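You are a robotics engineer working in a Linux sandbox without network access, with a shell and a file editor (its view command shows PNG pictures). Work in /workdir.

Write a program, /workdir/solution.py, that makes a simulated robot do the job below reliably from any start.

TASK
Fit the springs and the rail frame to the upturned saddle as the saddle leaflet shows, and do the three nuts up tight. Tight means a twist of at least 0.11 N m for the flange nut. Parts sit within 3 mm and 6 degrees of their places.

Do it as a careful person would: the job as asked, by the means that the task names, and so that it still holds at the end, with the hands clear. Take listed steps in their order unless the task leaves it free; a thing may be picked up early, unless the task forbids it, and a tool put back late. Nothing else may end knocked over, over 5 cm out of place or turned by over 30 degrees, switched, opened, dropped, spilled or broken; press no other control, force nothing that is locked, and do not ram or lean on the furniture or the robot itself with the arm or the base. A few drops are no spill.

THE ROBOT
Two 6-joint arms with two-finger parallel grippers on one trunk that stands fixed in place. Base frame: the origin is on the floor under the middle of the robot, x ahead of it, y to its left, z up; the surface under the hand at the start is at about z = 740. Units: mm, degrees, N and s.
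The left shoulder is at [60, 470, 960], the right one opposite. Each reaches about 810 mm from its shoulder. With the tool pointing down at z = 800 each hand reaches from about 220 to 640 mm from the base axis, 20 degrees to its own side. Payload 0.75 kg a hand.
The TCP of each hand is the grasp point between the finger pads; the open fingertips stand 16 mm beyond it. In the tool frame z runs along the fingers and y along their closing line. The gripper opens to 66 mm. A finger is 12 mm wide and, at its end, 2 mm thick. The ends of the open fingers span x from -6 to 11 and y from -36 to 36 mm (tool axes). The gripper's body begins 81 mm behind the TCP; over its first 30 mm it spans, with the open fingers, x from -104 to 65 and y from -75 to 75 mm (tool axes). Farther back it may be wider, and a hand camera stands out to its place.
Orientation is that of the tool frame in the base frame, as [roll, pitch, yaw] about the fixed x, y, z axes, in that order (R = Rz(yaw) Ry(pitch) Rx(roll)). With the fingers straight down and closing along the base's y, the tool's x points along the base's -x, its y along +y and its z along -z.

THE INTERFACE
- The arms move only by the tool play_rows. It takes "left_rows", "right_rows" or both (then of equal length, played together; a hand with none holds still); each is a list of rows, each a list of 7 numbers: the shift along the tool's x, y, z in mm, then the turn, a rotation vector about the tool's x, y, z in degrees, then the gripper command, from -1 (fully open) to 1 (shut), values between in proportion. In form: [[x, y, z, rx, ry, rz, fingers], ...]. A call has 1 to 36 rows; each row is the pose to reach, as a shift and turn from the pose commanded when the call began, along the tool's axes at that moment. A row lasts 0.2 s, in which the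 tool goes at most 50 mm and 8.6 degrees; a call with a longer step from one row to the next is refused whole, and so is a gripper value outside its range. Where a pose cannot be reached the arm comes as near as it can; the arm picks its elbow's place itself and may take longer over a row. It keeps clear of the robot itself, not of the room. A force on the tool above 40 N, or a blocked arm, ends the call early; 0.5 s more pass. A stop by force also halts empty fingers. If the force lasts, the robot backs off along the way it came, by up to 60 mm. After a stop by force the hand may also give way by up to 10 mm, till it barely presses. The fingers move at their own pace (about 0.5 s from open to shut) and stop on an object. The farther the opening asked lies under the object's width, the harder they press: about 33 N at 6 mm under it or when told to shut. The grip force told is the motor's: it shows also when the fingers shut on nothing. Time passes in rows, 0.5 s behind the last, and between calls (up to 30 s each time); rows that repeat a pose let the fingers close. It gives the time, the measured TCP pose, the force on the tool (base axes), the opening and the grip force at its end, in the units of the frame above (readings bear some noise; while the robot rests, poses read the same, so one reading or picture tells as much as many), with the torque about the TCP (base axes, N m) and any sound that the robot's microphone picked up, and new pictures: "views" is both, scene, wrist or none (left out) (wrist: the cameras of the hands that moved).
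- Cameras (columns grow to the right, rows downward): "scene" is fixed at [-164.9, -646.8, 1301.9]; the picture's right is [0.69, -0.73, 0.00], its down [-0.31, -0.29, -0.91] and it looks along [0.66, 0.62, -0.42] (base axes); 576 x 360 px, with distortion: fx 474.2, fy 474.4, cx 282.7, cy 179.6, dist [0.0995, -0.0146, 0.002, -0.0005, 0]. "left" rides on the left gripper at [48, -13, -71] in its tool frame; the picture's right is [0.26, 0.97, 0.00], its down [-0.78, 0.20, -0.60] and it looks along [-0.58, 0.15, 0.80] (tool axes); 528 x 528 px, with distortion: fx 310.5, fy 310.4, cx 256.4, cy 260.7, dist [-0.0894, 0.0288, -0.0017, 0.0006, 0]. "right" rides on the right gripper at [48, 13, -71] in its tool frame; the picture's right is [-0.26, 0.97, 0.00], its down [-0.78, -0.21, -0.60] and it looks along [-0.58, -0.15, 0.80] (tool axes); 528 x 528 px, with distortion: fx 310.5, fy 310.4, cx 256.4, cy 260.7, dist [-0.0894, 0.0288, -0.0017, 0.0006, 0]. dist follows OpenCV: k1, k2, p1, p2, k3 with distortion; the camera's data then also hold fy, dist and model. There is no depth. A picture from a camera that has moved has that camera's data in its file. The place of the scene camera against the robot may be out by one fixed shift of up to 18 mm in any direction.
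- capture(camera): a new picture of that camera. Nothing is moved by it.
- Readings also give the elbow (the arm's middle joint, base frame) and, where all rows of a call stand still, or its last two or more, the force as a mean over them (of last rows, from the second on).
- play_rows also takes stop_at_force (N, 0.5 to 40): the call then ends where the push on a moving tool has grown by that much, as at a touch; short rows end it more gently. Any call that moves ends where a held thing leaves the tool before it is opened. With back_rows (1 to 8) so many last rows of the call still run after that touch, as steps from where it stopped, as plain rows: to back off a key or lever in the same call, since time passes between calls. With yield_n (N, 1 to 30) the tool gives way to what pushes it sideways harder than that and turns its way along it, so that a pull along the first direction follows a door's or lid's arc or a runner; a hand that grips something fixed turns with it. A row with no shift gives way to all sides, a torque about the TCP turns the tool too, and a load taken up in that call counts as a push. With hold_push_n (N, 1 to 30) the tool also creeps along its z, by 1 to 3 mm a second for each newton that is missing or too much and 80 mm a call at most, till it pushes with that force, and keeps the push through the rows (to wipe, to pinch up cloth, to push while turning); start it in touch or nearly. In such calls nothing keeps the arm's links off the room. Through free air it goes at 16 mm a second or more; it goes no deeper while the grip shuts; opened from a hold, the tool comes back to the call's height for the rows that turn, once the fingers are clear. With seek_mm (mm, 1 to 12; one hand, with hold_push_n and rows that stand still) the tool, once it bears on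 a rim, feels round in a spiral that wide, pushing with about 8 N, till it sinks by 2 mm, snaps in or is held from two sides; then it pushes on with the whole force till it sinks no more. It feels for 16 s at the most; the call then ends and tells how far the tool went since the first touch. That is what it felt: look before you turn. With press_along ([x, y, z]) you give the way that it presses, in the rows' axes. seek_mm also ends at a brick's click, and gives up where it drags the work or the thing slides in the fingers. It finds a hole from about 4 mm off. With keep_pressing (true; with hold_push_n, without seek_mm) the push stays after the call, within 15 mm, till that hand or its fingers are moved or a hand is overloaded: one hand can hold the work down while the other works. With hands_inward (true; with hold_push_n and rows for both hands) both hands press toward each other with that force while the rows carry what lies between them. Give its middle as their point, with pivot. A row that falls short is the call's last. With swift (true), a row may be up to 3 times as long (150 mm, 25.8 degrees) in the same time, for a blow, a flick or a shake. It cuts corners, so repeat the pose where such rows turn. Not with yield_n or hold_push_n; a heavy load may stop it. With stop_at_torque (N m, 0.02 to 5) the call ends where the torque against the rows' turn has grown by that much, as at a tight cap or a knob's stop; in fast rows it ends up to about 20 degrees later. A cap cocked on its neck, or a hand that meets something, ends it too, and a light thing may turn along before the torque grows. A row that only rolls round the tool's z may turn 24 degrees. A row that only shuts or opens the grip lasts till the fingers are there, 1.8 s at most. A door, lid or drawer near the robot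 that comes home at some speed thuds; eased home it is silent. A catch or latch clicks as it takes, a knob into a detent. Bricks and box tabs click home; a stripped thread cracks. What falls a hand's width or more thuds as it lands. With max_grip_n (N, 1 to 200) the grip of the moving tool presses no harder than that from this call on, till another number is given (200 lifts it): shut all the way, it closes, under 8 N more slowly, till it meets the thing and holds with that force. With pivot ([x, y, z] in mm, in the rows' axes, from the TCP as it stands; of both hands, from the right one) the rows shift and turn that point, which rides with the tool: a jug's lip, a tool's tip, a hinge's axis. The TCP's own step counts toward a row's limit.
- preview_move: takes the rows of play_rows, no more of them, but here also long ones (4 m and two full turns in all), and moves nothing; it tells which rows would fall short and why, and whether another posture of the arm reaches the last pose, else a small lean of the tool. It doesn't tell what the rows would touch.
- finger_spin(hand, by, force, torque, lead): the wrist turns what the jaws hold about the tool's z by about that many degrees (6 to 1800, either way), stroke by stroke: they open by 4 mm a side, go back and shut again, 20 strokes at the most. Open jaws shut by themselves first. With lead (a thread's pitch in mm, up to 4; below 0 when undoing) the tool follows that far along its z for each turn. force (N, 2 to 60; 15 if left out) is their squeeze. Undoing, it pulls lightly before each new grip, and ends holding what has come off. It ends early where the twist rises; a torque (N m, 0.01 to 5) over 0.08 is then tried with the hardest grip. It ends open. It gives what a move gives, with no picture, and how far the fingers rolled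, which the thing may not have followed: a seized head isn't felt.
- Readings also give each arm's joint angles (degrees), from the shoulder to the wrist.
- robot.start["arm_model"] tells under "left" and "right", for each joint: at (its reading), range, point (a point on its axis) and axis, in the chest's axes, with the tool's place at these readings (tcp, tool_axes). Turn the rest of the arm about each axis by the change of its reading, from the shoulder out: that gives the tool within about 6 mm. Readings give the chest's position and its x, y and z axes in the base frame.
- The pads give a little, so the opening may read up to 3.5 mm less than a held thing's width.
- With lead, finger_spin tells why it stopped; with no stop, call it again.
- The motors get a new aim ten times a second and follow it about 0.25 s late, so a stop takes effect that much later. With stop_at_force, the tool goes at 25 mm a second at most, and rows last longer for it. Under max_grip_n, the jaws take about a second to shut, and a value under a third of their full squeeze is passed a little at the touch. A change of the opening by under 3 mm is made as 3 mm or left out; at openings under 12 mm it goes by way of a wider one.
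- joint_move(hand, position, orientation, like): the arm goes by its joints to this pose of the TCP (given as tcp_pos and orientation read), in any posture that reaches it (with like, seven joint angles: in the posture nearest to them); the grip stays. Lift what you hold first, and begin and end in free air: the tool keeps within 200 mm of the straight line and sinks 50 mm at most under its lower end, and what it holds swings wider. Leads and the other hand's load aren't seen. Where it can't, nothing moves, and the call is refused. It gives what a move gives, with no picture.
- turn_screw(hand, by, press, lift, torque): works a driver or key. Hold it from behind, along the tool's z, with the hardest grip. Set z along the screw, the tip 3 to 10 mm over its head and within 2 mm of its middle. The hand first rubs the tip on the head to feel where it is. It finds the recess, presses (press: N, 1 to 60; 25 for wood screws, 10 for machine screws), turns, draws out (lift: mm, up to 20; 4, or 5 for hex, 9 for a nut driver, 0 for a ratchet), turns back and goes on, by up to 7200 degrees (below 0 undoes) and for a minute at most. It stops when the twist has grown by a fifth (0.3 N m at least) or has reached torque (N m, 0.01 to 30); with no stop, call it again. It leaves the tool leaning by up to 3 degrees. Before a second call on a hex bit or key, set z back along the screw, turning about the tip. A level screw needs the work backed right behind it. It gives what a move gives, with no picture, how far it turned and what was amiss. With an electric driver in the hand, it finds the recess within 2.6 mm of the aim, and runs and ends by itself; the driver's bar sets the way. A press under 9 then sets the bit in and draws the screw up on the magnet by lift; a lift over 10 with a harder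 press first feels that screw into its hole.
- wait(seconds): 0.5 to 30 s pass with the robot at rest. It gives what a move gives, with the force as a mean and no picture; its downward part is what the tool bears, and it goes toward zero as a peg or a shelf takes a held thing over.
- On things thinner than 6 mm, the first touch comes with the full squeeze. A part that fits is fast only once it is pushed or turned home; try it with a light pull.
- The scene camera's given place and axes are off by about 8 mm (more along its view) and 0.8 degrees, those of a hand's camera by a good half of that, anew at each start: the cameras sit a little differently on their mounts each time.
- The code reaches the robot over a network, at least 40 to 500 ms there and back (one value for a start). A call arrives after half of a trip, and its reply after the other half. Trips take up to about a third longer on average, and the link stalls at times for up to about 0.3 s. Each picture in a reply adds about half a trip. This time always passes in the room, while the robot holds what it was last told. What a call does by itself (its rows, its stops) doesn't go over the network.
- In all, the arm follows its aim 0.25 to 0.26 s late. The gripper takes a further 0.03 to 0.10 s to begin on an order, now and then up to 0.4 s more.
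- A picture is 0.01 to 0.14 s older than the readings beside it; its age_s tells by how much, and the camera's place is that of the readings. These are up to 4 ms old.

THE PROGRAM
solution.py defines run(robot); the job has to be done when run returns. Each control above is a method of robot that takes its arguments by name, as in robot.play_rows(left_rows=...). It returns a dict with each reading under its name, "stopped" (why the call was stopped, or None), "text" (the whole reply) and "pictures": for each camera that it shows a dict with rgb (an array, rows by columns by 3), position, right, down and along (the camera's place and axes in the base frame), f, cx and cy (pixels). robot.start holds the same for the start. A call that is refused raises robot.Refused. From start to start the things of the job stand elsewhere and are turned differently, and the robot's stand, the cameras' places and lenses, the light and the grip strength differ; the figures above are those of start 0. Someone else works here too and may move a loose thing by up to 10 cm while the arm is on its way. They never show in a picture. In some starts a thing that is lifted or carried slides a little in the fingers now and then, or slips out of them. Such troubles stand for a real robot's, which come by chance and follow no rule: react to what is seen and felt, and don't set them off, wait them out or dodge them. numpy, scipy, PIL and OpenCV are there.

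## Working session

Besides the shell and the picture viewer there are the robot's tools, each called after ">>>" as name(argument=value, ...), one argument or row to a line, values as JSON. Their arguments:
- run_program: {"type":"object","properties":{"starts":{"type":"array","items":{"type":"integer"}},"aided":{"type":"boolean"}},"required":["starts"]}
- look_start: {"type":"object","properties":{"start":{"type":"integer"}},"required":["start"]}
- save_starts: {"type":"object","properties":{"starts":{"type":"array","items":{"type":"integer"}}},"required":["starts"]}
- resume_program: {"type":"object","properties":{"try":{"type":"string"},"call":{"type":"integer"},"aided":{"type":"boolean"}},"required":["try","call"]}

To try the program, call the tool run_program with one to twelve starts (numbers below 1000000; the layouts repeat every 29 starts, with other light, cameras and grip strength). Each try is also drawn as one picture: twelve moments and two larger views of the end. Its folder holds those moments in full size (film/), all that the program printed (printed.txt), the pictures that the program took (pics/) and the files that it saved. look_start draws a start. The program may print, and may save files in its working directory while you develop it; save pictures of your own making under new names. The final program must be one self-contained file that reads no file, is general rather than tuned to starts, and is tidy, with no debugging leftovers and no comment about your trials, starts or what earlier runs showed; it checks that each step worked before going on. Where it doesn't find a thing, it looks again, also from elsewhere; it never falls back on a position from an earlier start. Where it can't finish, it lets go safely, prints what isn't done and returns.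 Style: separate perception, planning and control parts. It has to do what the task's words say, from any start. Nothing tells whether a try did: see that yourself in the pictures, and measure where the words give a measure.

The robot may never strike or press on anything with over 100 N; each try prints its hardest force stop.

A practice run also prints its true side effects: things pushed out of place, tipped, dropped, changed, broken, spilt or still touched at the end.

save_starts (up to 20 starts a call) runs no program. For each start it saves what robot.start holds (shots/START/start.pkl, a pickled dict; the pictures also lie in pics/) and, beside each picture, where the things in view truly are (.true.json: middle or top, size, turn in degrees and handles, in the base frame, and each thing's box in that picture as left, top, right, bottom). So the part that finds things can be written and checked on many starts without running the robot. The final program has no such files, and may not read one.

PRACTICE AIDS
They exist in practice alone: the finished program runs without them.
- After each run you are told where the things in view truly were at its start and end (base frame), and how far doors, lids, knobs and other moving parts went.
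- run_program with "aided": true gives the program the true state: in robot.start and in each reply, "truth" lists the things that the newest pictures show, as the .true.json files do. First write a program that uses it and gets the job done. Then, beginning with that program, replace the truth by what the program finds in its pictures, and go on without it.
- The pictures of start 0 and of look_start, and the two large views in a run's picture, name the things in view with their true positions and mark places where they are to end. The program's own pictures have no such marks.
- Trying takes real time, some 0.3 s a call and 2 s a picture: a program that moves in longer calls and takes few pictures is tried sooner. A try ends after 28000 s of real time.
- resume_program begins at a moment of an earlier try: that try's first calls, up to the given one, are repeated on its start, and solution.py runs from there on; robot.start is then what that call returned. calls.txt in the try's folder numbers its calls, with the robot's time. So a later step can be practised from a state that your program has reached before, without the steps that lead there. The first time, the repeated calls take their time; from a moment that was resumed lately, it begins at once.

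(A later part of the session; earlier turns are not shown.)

```bash
cd /workdir; cat src/40_kit.py
```

```text
# ======================================================================================
# The kit. Places are in the board's frame: its origin is the middle of its top, y runs
# from the saddle's nose to its rear
# ======================================================================================

TABLE_Z, BOARD_THICKNESS = 740.0, 9.0
BOARD_HALF = np.array([150.0, 370.0])
TABLE_CORNER = np.array([-205.0, 430.0])
STAND_FRONT, STAND_TOP = 175.0, 825.0       # of the robot's own stand, in the base frame
SADDLE_ON_BOARD = flat_pose(-25, 4, 0)
STUD_TIPS = np.array([(-60, 76, 112.2), (60, 76, 112.2), (0, -94.1, 82.0)])     # in the saddle's frame
PLATE_TOP = 23.2
PLATE = mirrored([(0, 67.9), (60.1, 49.9), (82, 55.8), (86.1, 82), (66, 104), (0, 113.9)])
RIM = [(0, -126.5), (11, -123.5), (18.2, -115), (21, -102), (22.4, -81), (25.2, -59), (31.2, -35.4), (43.1, -10),
       (57, 7.3), (78.4, 28.4), (92, 48), (97.2, 66.5), (94.1, 88), (80, 107.8), (59.6, 118.8), (34.3, 124.9),
       (0, 127.3)]
FRAME_ON_POSTS = flat_pose(-40, -241, 35.5)
FRAME_EYES = np.array([(-60, 76, 0), (60, 76, 0), (0, -94.1, -26.6)])
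TUBE = np.array([0, -7.1, 25.1])
FRAME_LYING = pose((0, 0, 14.5), turn(9.5 * X_AXIS))
LEAN = 14.5     # of a large spring that stands with one side on the board and the other on the table
NUT_FLATS, NUT_LEAD = 13.0, 1.25
NUT_SLIDES, NUT_SEATS = 7.3, 15.4       # how far below a stud's tip a nut meets the thread, and its seat


def saddle_body():
    solids = [Skirt(RIM, 28.1, 2.5), Prism(PLATE, 21.2, PLATE_TOP, IRON),
              Prism(box(-15, 15, -114.1, -72.2), 21.5, 22.7, IRON), Disc(0, -94.1, 7, 23, 30, STEEL, edges=())]
    solids += [Disc(x, y, 2.65, 24.2, 24.7, BRASS) for x, y in mirrored([(0, 103.8), (28, 99.8), (10, -110.1)])]
    solids += [Disc(x, y, 4, 30, z - 18, STEEL, edges=()) for x, y, z in STUD_TIPS]
    solids += [Disc(x, y, 4, z - 18, z, STEEL, rounding=0.8, edges=("top", "flank")) for x, y, z in STUD_TIPS]
    return Body(solids, SADDLE_ON_BOARD)


def board_body():
    x, y = BOARD_HALF
    solids = [Prism(box(-x, x, -y, y), -BOARD_THICKNESS, 0, LIGHT, edges=("top",), step=5)]
    solids += [Disc(x - 25, y + 5, 7.3, 0, 24.5, LIGHT, rounding=1.0, edges=("top",))
               for x, y in mirrored([(108.5, 57), (61.8, 130), (38.6, -59.3), (0, -139.8)])]
    solids += [Disc(x, y, 8, 0, z, DARK, edges=("flank",)) for x, y, z in carry(FRAME_ON_POSTS, FRAME_EYES)]
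    return Body(solids, np.eye(4))


def surroundings():
    """Points and radii of what is not drawn: the low seats of the parts, the leaflet and what lies beyond it."""
    def patch(xs, ys, z, radius):
        return [(x, y, z, radius) for x in xs for y in ys]

    seats = patch((-95, -20), (190, 330), 6, 11) + patch((56, 63, 70, 77, 84), (253, 317), 6, 4)
    seats += patch((75,), (-177, -239, -301), 6, 7)
    leaflet = [(176 + 0.53 * z, y, z - 9, 10) for z in range(0, 300, 12) for y in range(-490, -59, 14)]
    beyond = patch(range(200, 300, 14), range(-40, 410, 14), 45, 10) + patch(range(90, 300, 14), range(-560, -499, 14), 30, 10)
    return np.array(seats + leaflet + beyond, float)


def floor_height(points):
    on_board = np.all(np.abs(points[..., :2]) < BOARD_HALF + 1, -1)
    on_table = (points[..., 0] > TABLE_CORNER[0] - 8) & (points[..., 1] < TABLE_CORNER[1] + 8)
    return np.where(on_board, 0.0, np.where(on_table, -BOARD_THICKNESS, -200.0))


def frame_solids():
    bends = np.array([(56.5, 63.6, 1.2), (46.4, 47.3, 2.8), (21.1, 23.7, 2.7), (21.1, -36.4, 2.2),
                      (9.6, -67.4, -23.8), (3.5, -87.7, -22.6)])
    solids = [Rod(a * (side, 1, 1), b * (side, 1, 1), 3.0, IRON) for side in (-1, 1) for a, b in zip(bends, bends[1:])]
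    solids += [Disc(x, y, radius, z, z + 3, IRON, bore=5.5, rounding=0.5, edges=("rim", "bore"))
               for (x, y, z), radius in zip(FRAME_EYES, (11.1, 11.1, 13.1))]
    solids += [Prism(box(x, x + 10.5, -18.7, 4.1), -2, 12.4, STEEL, rounding=1.0) for x in (-24.2, 13.7)]
    return solids + [Disc(0, TUBE[1], 14.4, -4, TUBE[2], STEEL, bore=11.3, rounding=0.4, edges=("top",))]


def hexagon(flats):
    return circle(6)[:, :2] * flats / np.sqrt(3)


def ring_probes(radius, heights, count=10):
    return np.concatenate([circle(count) * radius + z * Z_AXIS for z in heights])


class Kind:
    """A sort of part. Its own frame has z up, as it is fitted.

    period: the yaw after which it looks the same (0: round); evidence: the picture layer that shows it;
    inside and outside: points where that layer should and should not show something.
    """

    def __init__(self, name, solids, period, evidence, inside, outside, least_score=0.45, least_share=0.5):
        self.name, self.solids, self.period = name, solids, period
        self.least_score, self.least_share = least_score, least_share
        self.evidence, self.inside, self.outside = evidence, np.array(inside, float), np.array(outside, float)
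        points, radii = Body(solids, np.eye(4)).surface()
        self.height = float(np.max(points[:, 2] + radii))
        self.radius = float(np.max(np.linalg.norm(points[:, :2], axis=1) + radii))


def cup_kind(name, spigot_up):
    flange, spigot = (0, 3) if spigot_up else (6, 0)
    solids = [Disc(0, 0, 21, flange, flange + 3, IRON, bore=4.5),
              Disc(0, 0, 12.8, spigot, spigot + 6, IRON, bore=4.5),
              Ring(0, 0, 21, flange, flange + 3, CREASE, side=1), Ring(0, 0, 4.5, 0, 9, HOLE, side=-1, step=1.0)]
    solids += [Ring(0, 0, 12.7, 0, 9, CREASE, side=1)] if spigot_up else []
    return Kind(name, solids, 0, "plain grey", np.r_[ring_probes(17, [4]), ring_probes(10, [6], 5)], ring_probes(27, [4]))


def spring_kind(name, radius, height):
    """Its outline is a little inside its true size, because the chrome mirrors the wood at its edges."""
    levels = np.linspace(4, height - 2, 4)
    solids = [Disc(0, 0, radius - 0.4, 1.7, height + 0.2, COIL, bore=radius - 4.5, rounding=2.0, edges=("rim", "flank")),
              Ring(0, 0, radius - 2.5, 1, height - 1, WIRE)]
    kind = Kind(name, solids, 0, "coil", ring_probes(radius - 3, levels, 8), ring_probes(radius + 7, levels, 8), 0.25, 0.3)
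    kind.radius, kind.height = radius, height
    return kind


def brace_kind():
    solids = [Disc(x, 0, 10.8, 0, 4, STEEL, bore=5.0, rounding=0.4, edges=("top",)) for x in (-60, 60)]
    solids.append(Prism(box(-53, 53, -8, 8), 0, 4, STEEL, rounding=0.4, edges=("top",)))
    line = np.linspace(-50, 50, 9)
    return Kind("cross brace", solids, 180, "plain grey",
                [(x, y, 4) for x in line for y in (-4, 4)] + [(x, y, 4) for x in (-61, 61) for y in (-8, 8)],
                [(x, y, 3) for x in line for y in (-14, 14)] + [(x, y, 3) for x in (-77, 77) for y in (-3, 0, 3)])


def frame_kind():
    solids = frame_solids()
    rails = np.concatenate([solid.line[2::5] for solid in solids if isinstance(solid, Rod)])
    eyes = np.concatenate([eye + circle(4) * 8.5 for eye in FRAME_EYES])
    beside = np.r_[rails + 10 * X_AXIS, rails - 10 * X_AXIS]
    beside = beside[np.linalg.norm(beside[:, None, :2] - np.r_[rails, [TUBE]][:, :2], axis=2).min(1) > 8]
    return Kind("rail frame", solids, 360, "grey", np.r_[rails, eyes, [(-19, -7, 12), (19, -7, 12)]], beside, 0.15)


LOWER_CUP, UPPER_CUP = cup_kind("lower spring cup", True), cup_kind("upper spring cup", False)
LARGE_SPRING, NOSE_SPRING = spring_kind("large spring", 19.8, 60), spring_kind("nose spring", 11.8, 40.5)
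FRAME, BRACE = frame_kind(), brace_kind()
NUT = Kind("flange nut", [Disc(0, 0, 9, 0, 2, BRASS, bore=4, step=1.0),
                          Prism(hexagon(NUT_FLATS), 2, 11, BRASS, rounding=0.3, step=1.0)],
           60, "brass", ring_probes(5, [3, 9], 6), ring_probes(15, [6]))


EYES = {BRACE: [(-60, 0, 0), (60, 0, 0)],        # with how much later than the others each meets its stud
        FRAME: np.c_[FRAME_EYES[:, :2], FRAME_EYES[:, 2] + STUD_TIPS[0, 2] - STUD_TIPS[:, 2]]}
SEATS = {LOWER_CUP: [(-95, 190, 8), (-20, 190, 8)], UPPER_CUP: [(-95, 330, 4), (-20, 330, 4)], BRACE: [(70, 285, 9)],
         NUT: [(75, -177, 8), (75, -239, 8), (75, -301, 8)], FRAME: [tuple(FRAME_ON_POSTS[:3, 3])]}


def support_height(kind, point):
    """The height at which a part of that kind rests there: on its seat, the board or the table."""
    seats = [z for x, y, z in SEATS.get(kind, ()) if length(point[:2] - (x, y)) < 5]
    return seats[0] if seats else float(floor_height(point))


class Part(Body):
    def __init__(self, kind, where):
        super().__init__(kind.solids, where)
        self.kind, self.place = kind, None      # place: its pose in the saddle's frame, once it is fitted
        self.doubtful = False                   # whether it was only just made out

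    @property
    def middle(self):
        return carry(self.pose, self.kind.height / 2 * Z_AXIS)

    @property
    def lying(self):
        return abs(self.pose[2, 2]) < 0.7

    def like_poses(self):
        """The poses that it may be taken to have: a spring is the same end for end."""
        flipped = self.pose @ pose((0, 0, self.kind.height), turn(180 * Y_AXIS))
        return [self.pose, flipped] if self.lying and not self.sharp else [self.pose]


class Step:
    """A part and its place in the saddle's frame.

    gates: the heights over that place at which it has to pass over something, the highest first;
    drop: the height at which it is let go.
    """

    def __init__(self, kind, stud, z, collar=None, drop=0.0):
        x, y, tip = STUD_TIPS[stud]
        self.kind, self.drop, self.tried = kind, drop, False
        self.place = pose({FRAME: (0, 0, z), BRACE: (0, y, z)}.get(kind, (x, y, z)))
        self.gates = [tip - z] + ([collar] if collar else [])
        self.name = kind.name if kind.period > 60 else f"{kind.name} on the {('near', 'far', 'nose')[stud]} stud"


def leaflet_steps():
    """The parts in the order in which the leaflet puts them on."""
    rear = (1, 0)
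    return ([Step(LOWER_CUP, stud, PLATE_TOP, drop=4.8) for stud in rear]
            + [Step(LARGE_SPRING, stud, 26.3, collar=6.0) for stud in rear]
            + [Step(UPPER_CUP, stud, 80.2) for stud in rear]
            + [Step(NOSE_SPRING, 2, 22.7, collar=7.3), Step(FRAME, 0, 89.2), Step(BRACE, 0, 92.2)]
            + [Step(NUT, stud, STUD_TIPS[stud, 2] - NUT_SLIDES) for stud in (*rear, 2)])


# ======================================================================================
# The hand, in the tool's frame
# ======================================================================================

FULL_OPENING = 66.0
FINGERTIP = np.array([4.7, 0.0, 15.7])      # midway between the ends of the two fingers
MOUNTS = {"left": pose((48.2, -12.8, -71), turn((-31.16, -23.98, 72.43))),
          "right": pose((48.2, 12.8, -71), turn((-25.68, -33.36, 100.79)))}
FINGER_CORNERS = [np.array(corners, float) for corners in (      # y counts from the finger's tip outward
    [(10.2, 0.2, 15.7), (-0.8, 0.1, 15.6), (10, 3, 15.7), (-0.8, 3, 15.6),
     (-26, 7, -53), (22, 5.5, -42), (20.5, 26, -40), (-24, 28, -53)],
    [(x, y, z) for y in (5.5, 23.5)
     for x, z in ((22, -40), (27.5, -44), (29.5, -49), (28, -55), (21, -59), (21, -70), (-26, -70), (-26, -53))])]
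FINGER_HULLS = [Hull(corners) for corners in FINGER_CORNERS]
FINGER_RIDGES = np.array([[(9.1, 0.23, 15.72), (0.3, 0.13, 15.6)], [(-1.2, 0.24, 14.4), (-19.8, 5.39, -37.2)],
                          [(9.6, 3.75, 12.6), (16.4, 17.67, -20.5)]])


class Hand:
    """The gripper's body as convex pieces. Its camera stands to one side, `sign` along y."""

    BLOCKS = (((-26, 26), (-75, 75), (-79, -100)), ((-28, 20), (-23, 23), (-100, -140)),
              ((-36, 36), (-36, 36), (-140, -220)), ((-105, -30), (-27, 27), (-90, -138)))

    def __init__(self, sign):
        camera = list(itertools.product((46, 65), (6, 23), (-69, -88))) + [(22, 9, -86), (22, 2, -86), (22, 5, -94)]
        self.pieces = [np.array(list(itertools.product(*spans)), float) for spans in self.BLOCKS]
        self.pieces.append(np.array(camera, float) * (1, sign, 1))
        self.hulls = [Hull(corners) for corners in self.pieces]
        self.corners = np.concatenate(self.pieces)


HANDS = {"left": Hand(-1), "right": Hand(1)}


def finger_frames(opening):
    """Maps from the tool's frame to each finger's."""
    return [(np.array([1, side, 1]), np.array([0, opening / 2, 0])) for side in (1, -1)]


def free_of_fingers(picture, mount, opening):
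    """Where the picture is not covered by the fingers."""
    columns, rows = picture.size // 4
    grid = np.stack(np.meshgrid(np.arange(columns), np.arange(rows)), -1).reshape(-1, 2) * 4 + 1.5
    rays = picture.rays(grid) @ picture.pose[:3, :3] @ mount[:3, :3].T
    hidden = np.zeros(len(rays), bool)
    for mirror, shift in finger_frames(opening):
        for hull in FINGER_HULLS:
            hidden |= hull.hides(mount[:3, 3] * mirror - shift, rays * mirror, 0.6)
    mask = cv2.resize(hidden.reshape(rows, columns).astype(np.uint8), tuple(picture.size), interpolation=cv2.INTER_NEAREST)
    return cv2.dilate(mask, np.ones((9, 9))) == 0


def finger_edges(picture, mount, opening):
    picture = copy.copy(picture)
    picture.pose, outlines = mount, []
    for mirror, shift in finger_frames(opening):
        ridges = (FINGER_RIDGES + shift) * mirror
        for start, end in ridges:
            line = along(start, end, 1.2)
            outlines.append(grazing(line, unit(end - start), line - ridges.mean((0, 1)), picture.eye, 0))
    points, normals = (np.concatenate(column) for column in zip(*outlines))
    keep = picture.framed(picture.project(points))
    return Edges(picture, points[keep], normals[keep], np.full(keep.sum(), IRON))


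def fit_mount(side, views):
    """The camera's pose in the tool's frame, from pictures of the open fingers (with their openings).

    The fingers have creases that pass for their outline, but only the outline has the light scene beyond it.
    """
    def sight(mount):
        outlines = [finger_edges(picture, mount, opening) for picture, opening in views]
        return [(edges, -edges.slopes(mount[:3, 3])) for edges in outlines]

    def contrast(mount):
        return np.mean([edges.brightness(3) - edges.brightness(-3) for edges, _ in sight(mount)])

    spread = np.diag([3, 3, 3, 0.3, 0.3, 0.3])
    return max((Fit(sight, [MOUNTS[side] @ pose(depth * Z_AXIS)], spread).pose for depth in range(-18, 19, 6)), key=contrast)
```

```bash
cd /workdir; cat src/50_kinematics.py src/60_scene.py
```

```text
# ======================================================================================
# The arm as a linkage, and how far it truly is from where its motors read
# ======================================================================================


def spin(axis, angle):
    cos, sin = np.cos(np.radians(angle)), np.sin(np.radians(angle))
    a, b = (axis + 1) % 3, (axis + 2) % 3
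    matrix = np.zeros(np.shape(angle) + (3, 3))
    matrix[..., axis, axis] = 1
    matrix[..., a, a], matrix[..., a, b], matrix[..., b, a], matrix[..., b, b] = cos, -sin, sin, cos
    return matrix


def read_pose(reply, side):
    angles = Rotation.from_euler("xyz", reply[side + "_orientation"], degrees=True)
    return pose(reply[side + "_tcp_pos"], angles.as_matrix())


class Linkage:
    """Joints: waist, shoulder, elbow, forearm roll, wrist pitch and tool roll; all zero is stretched out."""

    AXES, LISTED = (2, 1, 1, 0, 1, 0), [0, 1, 3, 4, 5, 6]
    TOOL = np.array([[0, 0, 1], [0, 1, 0], [-1, 0, 0]], float)

    def __init__(self, start, side):
        model = start["arm_model"][side]
        chest = pose(start["chest position"], np.array(start["chest axes"], float).T)
        points, tcp = carry(chest, model["point"])[self.LISTED], carry(chest, model["tcp"])
        self.shoulder = points[1]
        upper, fore, hand = (length(a - b) for a, b in ((points[2], points[1]), (points[4], points[2]),
                                                        (tcp, points[4])))
        self.links = (0.0, upper, fore, 0.0, hand, 0.0)
        joints = self.solve(read_pose(start, side))
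        axes = np.array(model["axis"], float)[self.LISTED] @ chest[:3, :3].T
        signs = np.sign(np.sum(axes * self.chain(joints)[2], 1))
        travel = np.array(model["range"], float)[self.LISTED] - np.array(model["at"])[self.LISTED, None]
        self.low, self.high = np.sort(joints[:, None] + signs[:, None] * travel, 1).T

    def chain(self, joints):
        """The tool's pose, and a point and the direction of each joint's axis."""
        rotation, place, points, axes = np.eye(3), self.shoulder, [], []
        for axis, angle, link in zip(self.AXES, joints, self.links):
            points.append(place)
            axes.append(rotation[:, axis])
            rotation = rotation @ spin(axis, angle)
            place = place + link * rotation[:, 0]
        return pose(place, rotation @ self.TOOL), np.array(points), np.array(axes)

    def tool(self, joints):
        return self.chain(joints)[0]

    def solve(self, tools):
        """The joints for a pose or a stack of poses; beyond reach the elbow is straight."""
        _, upper, fore, _, hand, _ = self.links
        x, y, z = (tools[..., :3, 3] - hand * tools[..., :3, 2] - self.shoulder).T
        elbow = np.arccos(np.clip((x * x + y * y + z * z - upper ** 2 - fore ** 2) / (2 * upper * fore), -1, 1))
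        lift = np.arctan2(z, np.hypot(x, y)) + np.arctan2(fore * np.sin(elbow), upper + fore * np.cos(elbow))
        waist, shoulder, elbow = np.degrees([np.arctan2(y, x), -lift, elbow])
        rest = spin(1, -shoulder - elbow) @ spin(2, -waist) @ tools[..., :3, :3] @ self.TOOL.T
        wrist = np.degrees([np.arctan2(rest[..., 1, 0], -rest[..., 2, 0]), np.arccos(np.clip(rest[..., 0, 0], -1, 1)),
                            np.arctan2(rest[..., 0, 1], rest[..., 0, 2])])
        return np.array([waist, shoulder, elbow, *wrist]).T


class ArmErrors:
    """A Kalman filter from motor readings to the camera's true pose on the board.

    Its states: each joint's fixed offset, each joint's wandering offset, a twist of the arm's base
    and a twist of the camera's mount.
    """

    OFFSET, WANDER, BASE, MOUNT = (slice(6 * k, 6 * k + 6) for k in range(4))
    OFFSET_SIGMA = np.array([1.5, 1.0, 1.0, 3.0, 2.5, 3.0])
    WANDER_SIGMA = np.array([0.12, 0.15, 0.2, 0.3, 0.3, 0.3])
    BASE_SIGMA = np.array([15.0, 15.0, 3.0, 0.1, 0.1, 2.0])
    MOUNT_SIGMA = np.array([3.0, 3.0, 3.0, 0.4, 0.4, 0.4])
    PICTURE_SIGMA = np.array([0.05, 0.05, 0.05, 0.02, 0.02, 0.02])

    def __init__(self, linkage, mount, base):
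        self.linkage, self.mount, self.base = linkage, mount, base
        self.offset, self.wander = np.zeros(6), np.zeros(6)
        self.covariance = np.diag(np.r_[self.OFFSET_SIGMA, self.WANDER_SIGMA, self.BASE_SIGMA, self.MOUNT_SIGMA] ** 2)

    def camera(self, joints):
        return self.base @ self.linkage.tool(joints + self.offset + self.wander) @ self.mount

    def joints_for(self, camera):
        return self.linkage.solve(inverse(self.base) @ camera @ inverse(self.mount)) - self.offset - self.wander

    def moved(self, change):
        """A move makes the wandering offsets less sure; what they were is kept for the short run."""
        way = length(change[:3]) + 0.3 * length(change[3:])
        kept = np.exp(-way / 60 - 0.02 - 0.04 * np.minimum(np.abs(change) / 0.3, 1))
        self.wander = self.wander * kept
        fade = np.ones(24)
        fade[self.WANDER] = kept
        self.covariance *= np.outer(fade, fade)
        self.covariance[self.WANDER, self.WANDER] += np.diag((1 - kept ** 2) * self.WANDER_SIGMA ** 2)

    def doubting_base(self, shift, angle):
        """A copy that allows for a board that has been pushed."""
        errors = copy.copy(self)
        errors.covariance = self.covariance.copy()
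        errors.covariance[self.BASE, self.BASE] += np.diag([shift, shift, 0, 0, 0, angle]) ** 2
        return errors

    def _slopes(self, joints):
        tool, points, axes = self.linkage.chain(joints + self.offset + self.wander)
        tool, points, axes = self.base @ tool, carry(self.base, points), axes @ self.base[:3, :3].T
        eye = carry(tool, self.mount[:3, 3])
        by_joint = np.c_[np.radians(np.cross(axes, eye - points)), axes].T
        by_base = np.eye(6)
        by_base[:3, 3:] = np.radians(np.cross(np.eye(3), eye)).T
        return np.c_[by_joint, by_joint, by_base, np.kron(np.eye(2), tool[:3, :3])]

    def spread(self, joints):
        slopes = self._slopes(joints)
        return np.linalg.cholesky(slopes @ self.covariance @ slopes.T + np.diag(self.PICTURE_SIGMA ** 2))

    def learn(self, joints, fit):
        prior = (fit.spread @ fit.spread.T)[:6, :6]
        gain = self.covariance @ self._slopes(joints).T @ np.linalg.inv(prior)
        step = gain @ (fit.spread @ fit.steps)[:6]
        self.covariance = self.covariance - gain @ (prior - fit.covariance[:6, :6]) @ gain.T
        self.offset, self.wander = self.offset + step[self.OFFSET], self.wander + step[self.WANDER]
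        self.base = nudged(np.eye(4), step[self.BASE]) @ self.base
        self.mount = nudged(self.mount, step[self.MOUNT])
        rest = twist_between(self.camera(joints), fit.pose)
        self.base = shifted(self.base, rest[:3])


# ======================================================================================
# Perception: finding the saddle and the parts, and keeping track of them
# ======================================================================================

Sighting = namedtuple("Sighting", "pose share count")
STANDING_SPRING_SHARE = 0.43    # of its outline; a spring on its side can pass for a standing one up to this


def evidence_layer(picture, name, gap=7):
    """From 0 to 1, how much each pixel looks like grey metal, brass, or coils up to `gap` pixels apart."""
    if (name, gap) not in picture.evidence:
        if name == "brass":
            layer = (picture.warm - picture.wood - 0.08) / 0.2
        elif name == "grey":
            layer = (picture.wood - picture.warm - 0.06) / 0.14
        else:
            warmth, pattern = picture.coil_layers(gap)
            busy = np.clip((cv2.blur(pattern, (5, 5)) - 0.08) / 0.12, 0, 1)
            grey = np.clip((picture.wood - warmth - 0.06) / 0.14, 0, 1)
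            layer = grey * (busy if name == "coil" else 1 - 0.6 * busy)
        picture.evidence[name, gap] = np.clip(layer, 0, 1).astype(np.float32)
    return picture.evidence[name, gap]


class Map:
    """What some pictures show over a rectangle of the board's plane, level by level."""

    CELL, LEVEL, MARGIN = 2.0, 3.0, 56

    def __init__(self, pictures, low, high):
        self.pictures, self.low, self.levels = pictures, np.asarray(low, float), {}
        self.shape = np.ceil(np.subtract(high, low) / self.CELL).astype(int)
        cells = np.stack(np.meshgrid(*(np.arange(-self.MARGIN, n + self.MARGIN) for n in self.shape), indexing="ij"), -1)
        self.grid = self.low + self.CELL * cells

    def level(self, name, z):
        key = name, round(z / self.LEVEL)
        if key not in self.levels:
            points = np.dstack([self.grid, np.full(self.grid.shape[:2], key[1] * self.LEVEL)])
            total, weight = np.zeros((2, *points.shape[:2]), np.float32)
            for picture in self.pictures:
                pixels = picture.project(points)
                nearness = picture.shows(pixels) * (200 / np.linalg.norm(points - picture.eye, axis=-1)) ** 2
                total += nearness * picture.sample(evidence_layer(picture, name), pixels)
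                weight += nearness
            self.levels[key] = total / np.maximum(weight, 1e-6), (weight > 0).astype(np.float32)
        return self.levels[key]

    def _mean(self, name, probes):
        total, seen = np.zeros((2, *self.shape), np.float32)
        for x, y, z in probes:
            i, j = np.clip(np.rint(np.array([x, y]) / self.CELL).astype(int) + self.MARGIN, 0, 2 * self.MARGIN)
            values, shown = self.level(name, z)
            total += values[i:i + self.shape[0], j:j + self.shape[1]]
            seen += shown[i:i + self.shape[0], j:j + self.shape[1]]
        return total / np.maximum(seen, 0.75 * len(probes))

    def peaks(self, name, inside, outside, attitudes, count, apart):
        """The best poses, with their scores, among the attitudes shifted anywhere in the rectangle."""
        scores = np.array([self._mean(name, carry(attitude, inside)) - self._mean(name, carry(attitude, outside))
                           for attitude in attitudes])
        which, best = scores.argmax(0), scores.max(0)
        places = self.grid[self.MARGIN:-self.MARGIN, self.MARGIN:-self.MARGIN]
        found = []
        for _ in range(count):
            cell = np.unravel_index(best.argmax(), best.shape)
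            found.append((float(best[cell]), shifted(attitudes[which[cell]], np.r_[places[cell], 0])))
            best[np.linalg.norm(places - places[cell], axis=-1) < apart] = -1
        return found


def saddle_guesses(picture):
    """Poses of the saddle that would explain a picture whose own pose is as the motors read it."""
    plate = Prism(PLATE, 0, 0, IRON)
    grid = np.array([(x, y, PLATE_TOP) for x in range(-72, 73, 12) for y in range(62, 110, 9)], float)
    core = np.all([plate.covers(grid + shift) for shift in circle(6) * 4], 0)
    nose = [(x, y, PLATE_TOP) for x in (-11, 11) for y in (-104, -92, -79)]
    leather = [(x, y, PLATE_TOP) for x, y in mirrored([(0, 57), (20, 51), (40, 45), (60, 40), (0, 30), (0, 0), (0, -30),
                                                       (0, -60), (30, 120), (60, 115), (85, 98), (96, 70), (25, -90)])]
    picture.wood = float(np.median(picture.warm[picture.free]))
    seen = Map([picture], picture.eye[:2] - (120, 380), picture.eye[:2] + (380, 380))
    attitudes = [flat_pose(0, 0, TABLE_Z + BOARD_THICKNESS, yaw) for yaw in np.arange(-30, 31, 3)]
    return seen.peaks("grey", np.r_[grid[core], nose], np.array(leather), attitudes, 6, 14)


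class Scene:
    """What is known of the board, the saddle and the parts."""

    LOW, HIGH = -BOARD_HALF - (75, 60), BOARD_HALF + (45, 60)
    SLIDES = np.eye(6)[:, [0, 1, 5]]
    BARE_WOOD = np.array([(x, y, 0) for x in range(-140, 141, 14) for y in range(-360, 361, 14)
                          if abs(y) > 140 or abs(x + 25) > 65 + 0.5 * max(y + 20, 0)], float)

    def __init__(self):
        self.board, self.saddle = board_body(), saddle_body()
        self.loose, self.fitted = [], []
        self.shunned = []       # pairs of an arm and a pose of its tool at which a move has failed
        self.surroundings, self.saddle_doubt = surroundings(), np.diag([0.5, 0.5, 0.2]) ** 2

    def bodies(self, but=None):
        return [body for body in [self.board, self.saddle] + self.loose + self.fitted if body is not but]

    def obstacles(self, but=None):
        """Balls (x, y, z, radius) that cover everything standing on the table."""
        return np.concatenate([self.surroundings] + [np.c_[body.surface()] for body in self.bodies(but)])

    def in_saddle(self, points):
        return self.saddle.solids[0].outer.covers(carry(inverse(self.saddle.pose), points))

    def judge_wood(self, picture, otherwise):
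        pixels = picture.project(self.BARE_WOOD)
        pixels = pixels[picture.shows(pixels)]
        picture.wood = float(np.median(picture.sample(picture.warm, pixels[None]))) if len(pixels) > 25 else otherwise

    def locate_camera(self, picture, spread, held=lambda camera: []):
        """Fits the camera's pose and, with it, where the saddle has slid to between its pegs."""
        def sight(camera, saddle):
            picture.pose = camera
            riding = [self.saddle.at(saddle)] + [part.at(saddle @ part.place) for part in self.fitted if part.sharp]
            lying = [body for body in [self.board] + self.loose if body.sharp]
            edges = clear_edges(picture, riding + lying, [body for body in self.bodies() if not body.sharp] + held(camera))
            return [(edges, np.c_[-edges.slopes(picture.eye),
                                  edges.slopes(saddle[:3, 3]) * (edges.owners < len(riding))[:, None]])]

        start = picture.pose
        fit = Fit(sight, [start, self.saddle.pose], block_diag(spread, self.SLIDES @ np.linalg.cholesky(self.saddle_doubt)))
        picture.pose = start
        return fit

    def follow_saddle(self, fit):
        self.saddle.pose = fit.poses[1]
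        for part in self.fitted:
            part.pose = self.saddle.pose @ part.place
        self.saddle_doubt = self.SLIDES.T @ fit.covariance[6:, 6:] @ self.SLIDES + np.diag([0.15, 0.15, 0.06]) ** 2

    def add_fitted(self, part, place):
        """A nut keeps the yaw that it was seen to have."""
        yaw = bearing((inverse(self.saddle.pose) @ part.pose)[:3, 0]) if part.kind is NUT else 0.0
        part.place = place @ flat_pose(0, 0, 0, yaw)
        part.pose = self.saddle.pose @ part.place
        self.fitted.append(part)

    def saddle_touched(self):
        self.saddle_doubt = self.saddle_doubt + np.diag([1.2, 1.2, 0.6]) ** 2

    def refit(self, part, pictures, shift=2.0, rise=1.0, tilt=1.0, yaw=4.0):
        """The part's pose from pictures, near where it is thought to be."""
        spread = np.diag([shift, shift, rise, tilt, tilt, yaw if part.kind.period else 0.0])
        if part.lying:
            spread[5, 5] = yaw
        middle = carry(part.pose, (0, 0, part.kind.height / 2)) - part.pose[:3, 3]
        spread[:3] += np.radians(np.cross(middle, spread[3:].T)).T
        return fit_body(part, pictures, self.bodies(but=part), spread)

    def pin_down(self, part, pictures, doubt):
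        """As refit, but a part that rests in one of the usual ways is put just so: a picture tells depth poorly."""
        if part.lying and not part.sharp:
            return find_lying_spring(part, pictures)
        best = free = self.refit(part, pictures, doubt, doubt / 2, doubt / 2 + 0.5, doubt)
        shift, best_share = 1.5 if part.sharp else 3.0, 0.0
        spread = self.SLIDES * (shift, shift, 3.0 if part.kind.period else 0.0)
        for where in resting_poses(Part(part.kind, free.pose), pictures[0].eye):
            rise, tilt = abs(where[2, 3] - free.pose[2, 3]), angle_between(where[:3, 2], free.pose[:3, 2])
            needed = 0.6 if not part.sharp else 0.8 if rise < 4 and tilt < 7 else 0.92
            if rise < 15 and tilt < (17 if part.sharp else 28):
                fit = fit_body(part.at(where), pictures, self.bodies(but=part), spread)
                if fit.share > max(best_share, needed * free.share):
                    best, best_share = fit, fit.share
        return best

    def find_on_saddle(self, part, picture):
        """The pose of a part near where it ought to be on the saddle; None if the picture does not show it there."""
        kind = part.kind
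        if kind is LOWER_CUP:
            return part.pose if shows_rings(part, picture, self.saddle) else None
        fit = self.refit(part, [picture], 1.5, 3.0, 3.0, 20.0 if kind is NUT else 1.0)
        pixels = picture.project(carry(fit.pose, kind.inside))
        pixels = pixels[picture.shows(pixels)]
        filling = picture.sample(evidence_layer(picture, kind.evidence), pixels[None]).mean() if len(pixels) > 4 else 0.0
        return fit.pose if (fit.share + filling) / 2 > 1.2 * kind.least_share else None

    def discover(self, kinds, pictures, low, high, wanted):
        """Adds to the loose parts up to `wanted` of these look-alike kinds that the pictures show in a rectangle."""
        kind, seen, found = kinds[0], Map(pictures, low, high), []
        for attitudes in resting_attitudes(kind):
            peaks = seen.peaks(kind.evidence, kind.inside, kind.outside, attitudes, wanted + 6, kind.radius / 2 + 8)
            guesses = [(score, Part(kind, where)) for score, where in peaks if score > kind.least_score]
            guesses = [guess for guess in guesses if not self.overlaps(guess[1])]
            for score, part in guesses[:wanted + (3 if kind.evidence == "coil" else 1)]:
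                views = best_views(part, pictures)
                if views and kind is LOWER_CUP and not shows_spigot(part, views):
                    part = Part(UPPER_CUP, part.pose)
                if views and part.kind in kinds:
                    if not part.lying:
                        part.pose = self.refit(part, views, 4.0, 4.0, 5.0, 20.0 if kind is NUT else 5.0).pose
                    fit = self.pin_down(part, views, 3.0)
                    part.pose = fit.pose
                    if fit.count >= 25 and fit.share > part.kind.least_share:
                        share = min(fit.share, STANDING_SPRING_SHARE + 0.02) if part.lying else fit.share
                        part.doubtful = share < part.kind.least_share + (0.05 if part.sharp else 0.25)
                        found.append((share + (0.5 if part.sharp else 0.1) * score, part))
        added = []
        for _, part in sorted(found, key=lambda entry: -entry[0]):
            if len(added) < wanted and not self.overlaps(part):
                added.append(part)
                self.loose.append(part)
        return added

    def overlaps(self, part):
        """Whether something known stands where the part would be."""
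        core = carry(part.pose, part.kind.inside)
        studs = carry(self.saddle.pose, STUD_TIPS)
        plate = carry(self.saddle.pose, [(x, y, 0) for x in range(-72, 73, 12) for y in (66, 80, 94)])
        posts = np.array([solid.centre for solid in self.board.solids if isinstance(solid, Disc)])
        if part.kind is not FRAME and np.linalg.norm((np.r_[studs, plate, posts] - core.mean(0))[:, :2], axis=1).min() < 11:
            return True
        for other in self.loose + self.fitted:
            gaps = np.linalg.norm((core[:, None] - carry(other.pose, other.kind.inside))[..., :2], axis=2).min(1)
            middle = length((core.mean(0) - carry(other.pose, other.kind.inside).mean(0))[:2])
            if np.mean(gaps < 6) > 0.5 or (other.kind.period == 0 and middle < other.kind.radius):
                return True
        return False


def shows_spigot(cup, pictures):
    """Whether a cup has the ring of a spigot on its upper side; the other side is quite plain."""
    spokes = circle(32)[:, None] * np.arange(8.5, 18.1, 0.5)[:, None] + 7 * Z_AXIS
    marks = [0.0]
    for picture in pictures:
        pixels = picture.project(carry(cup.pose, spokes))
        values = cv2.blur(np.log(picture.sample(picture.bright, pixels)), (1, 3))[picture.shows(pixels).all(1)]
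        plain = np.linspace(values[:, :3].mean(1), values[:, -3:].mean(1), values.shape[1]).T
        marks += list(np.abs(values - plain).max(1))
    return np.median(marks) > 0.055


def find_lying_spring(spring, pictures):
    """A spring on its side mirrors the table at its flanks, so it is found by the band of lights along its back."""
    kind = spring.kind
    middle, axis = carry(spring.pose, kind.height / 2 * Z_AXIS), unit(spring.pose[:3, 2] * (1, 1, 0))
    grid = np.array(list(itertools.product(np.linspace(-1, 1, 31), np.linspace(-1, 1, 15))))
    band, share, count = np.all(np.abs(grid) < (0.75, 0.45), 1), 0.0, 0
    layers = [evidence_layer(picture, "coil", int(np.clip(2100 / length(picture.eye - middle), 7, 21))) for picture in pictures]
    for _ in range(5):
        middle[2] = floor_height(middle) + kind.radius
        offsets = grid * (kind.height / 2 + 6, kind.radius + 3) @ np.array([axis, np.cross(Z_AXIS, axis)])
        shown, weights = np.zeros((2, len(grid)))
        for picture, layer in zip(pictures, layers):
            pixels = picture.project(middle + offsets + 0.3 * kind.radius * Z_AXIS)
            shown += picture.shows(pixels)
            weights += picture.shows(pixels) * picture.sample(layer, pixels[None])[0]
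        weights /= np.maximum(shown, 1)
        share, count = 0.6 * weights[band].sum() / max(np.count_nonzero(shown[band]), 1), np.count_nonzero(shown)
        if np.mean(shown[band] > 0) < 0.97 or share < 0.1:
            break
        middle += np.average(offsets, 0, weights)
        longest = np.linalg.eigh(np.cov(offsets.T, aweights=weights))[1][:, -1]
        axis = longest * np.sign(longest @ axis)
    rotation = turn(swing(spring.pose[:3, 2], axis)) @ spring.pose[:3, :3]
    return Sighting(pose(middle - axis * kind.height / 2, rotation), share, count)


def shows_rings(cup, picture, saddle):
    """Whether the faint rims of a lower cup stand out on the plate, which is of the same iron."""
    contrasts = []
    for radius, z in ((21.0, 3.0), (12.8, 9.0)):
        spokes = carry(cup.pose, circle(48)[:, None] * (radius + np.linspace(-3.75, 3.75, 31))[:, None] + z * Z_AXIS)
        pixels, sights = picture.project(spokes), spokes[:, 15] - picture.eye
        hidden = [struck < np.linalg.norm(sights, axis=1) - 12 for _, struck in saddle.strikes(picture.eye, unit(sights))]
        clear = picture.shows(pixels).all(1) & ~np.any(hidden, 0)
        values = np.log(picture.sample(picture.bright, pixels))
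        slopes = np.abs(cv2.blur(values[:, 2:] - values[:, :-2], (1, 3)))[clear]
        contrasts.append(np.median(slopes[:, 10:19].max(1) / (np.median(slopes, 1) + 0.002)) if clear.sum() > 10 else 0.0)
    return np.mean(contrasts) > max(1.7, 330 / length(picture.eye - cup.pose[:3, 3]))


def sits(where, place):
    """Whether a part is at its place, as far as a picture can tell."""
    miss = twist_between(where, place)
    return length(miss[:2]) < 3.5 and abs(miss[2]) < 3.5 and angle_between(where[:3, 2], place[:3, 2]) < 6


def resting_poses(part, eye):
    """Poses of rest that look like the part's own from the eye: square on a support, or leaning off the board's edge."""
    kind = part.kind
    mark = kind.height * (0.5 if part.sharp else 1.0) * Z_AXIS      # the point of it that is seen best
    sight, upright = carry(part.pose, mark) - eye, turn(swing(part.pose[:3, 2], Z_AXIS)) @ part.pose[:3, :3]

    def on_sight(rotation, z):
        lever = rotation @ mark
        return pose(eye + sight * (z + lever[2] - eye[2]) / sight[2] - lever, rotation)

    def overhang(where):
        return np.r_[where[:2, 3] - np.clip(where[:2, 3], -BOARD_HALF, BOARD_HALF), 0]

    for z in {z for _, _, z in SEATS.get(kind, ())} | (set() if kind is FRAME else {0.0, -BOARD_THICKNESS}):
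        where = on_sight(upright, z)
        if support_height(kind, where[:3, 3]) == z and (z >= 0 or length(overhang(where)) > kind.radius - 3):
            yield where
    if kind is LARGE_SPRING:
        away = unit(overhang(on_sight(upright, -6)))
        where = on_sight(turn(LEAN * np.cross(Z_AXIS, away)) @ upright, kind.radius * np.sin(np.radians(LEAN)) - BOARD_THICKNESS)
        if 5 < length(overhang(where)) < kind.radius + 3:
            yield where


def resting_attitudes(kind):
    """Groups of poses, over the origin, in which a part of that kind may lie."""
    if kind is FRAME:
        return [[flat_pose(0, 0, 0, yaw) @ FRAME_LYING for yaw in range(0, 360, 3)], [pose((0, 0, FRAME_ON_POSTS[2, 3]))]]
    if kind.evidence == "coil":
        on_side = pose((-kind.height / 2, 0, kind.radius - 3), turn(90 * Y_AXIS))
        return [[pose((0, 0, z)) for z in (0, -BOARD_THICKNESS)], [flat_pose(0, 0, 0, yaw) @ on_side for yaw in range(0, 180, 15)]]
    yaws = range(0, 180, 4) if kind is BRACE else [0]
    return [[flat_pose(0, 0, z, yaw) for yaw in yaws for z in (0, 7)]]


def best_views(part, pictures, count=3):
    """The pictures that show the most of a part, and largest."""
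    points = carry(part.pose, part.kind.inside)
    shares = [np.mean(picture.shows(picture.project(points))) for picture in pictures]
    worth = [share ** 2 / length(picture.eye - points.mean(0)) for share, picture in zip(shares, pictures)]
    return [pictures[k] for k in np.argsort(worth)[::-1][:count] if shares[k] > 0.45]
```

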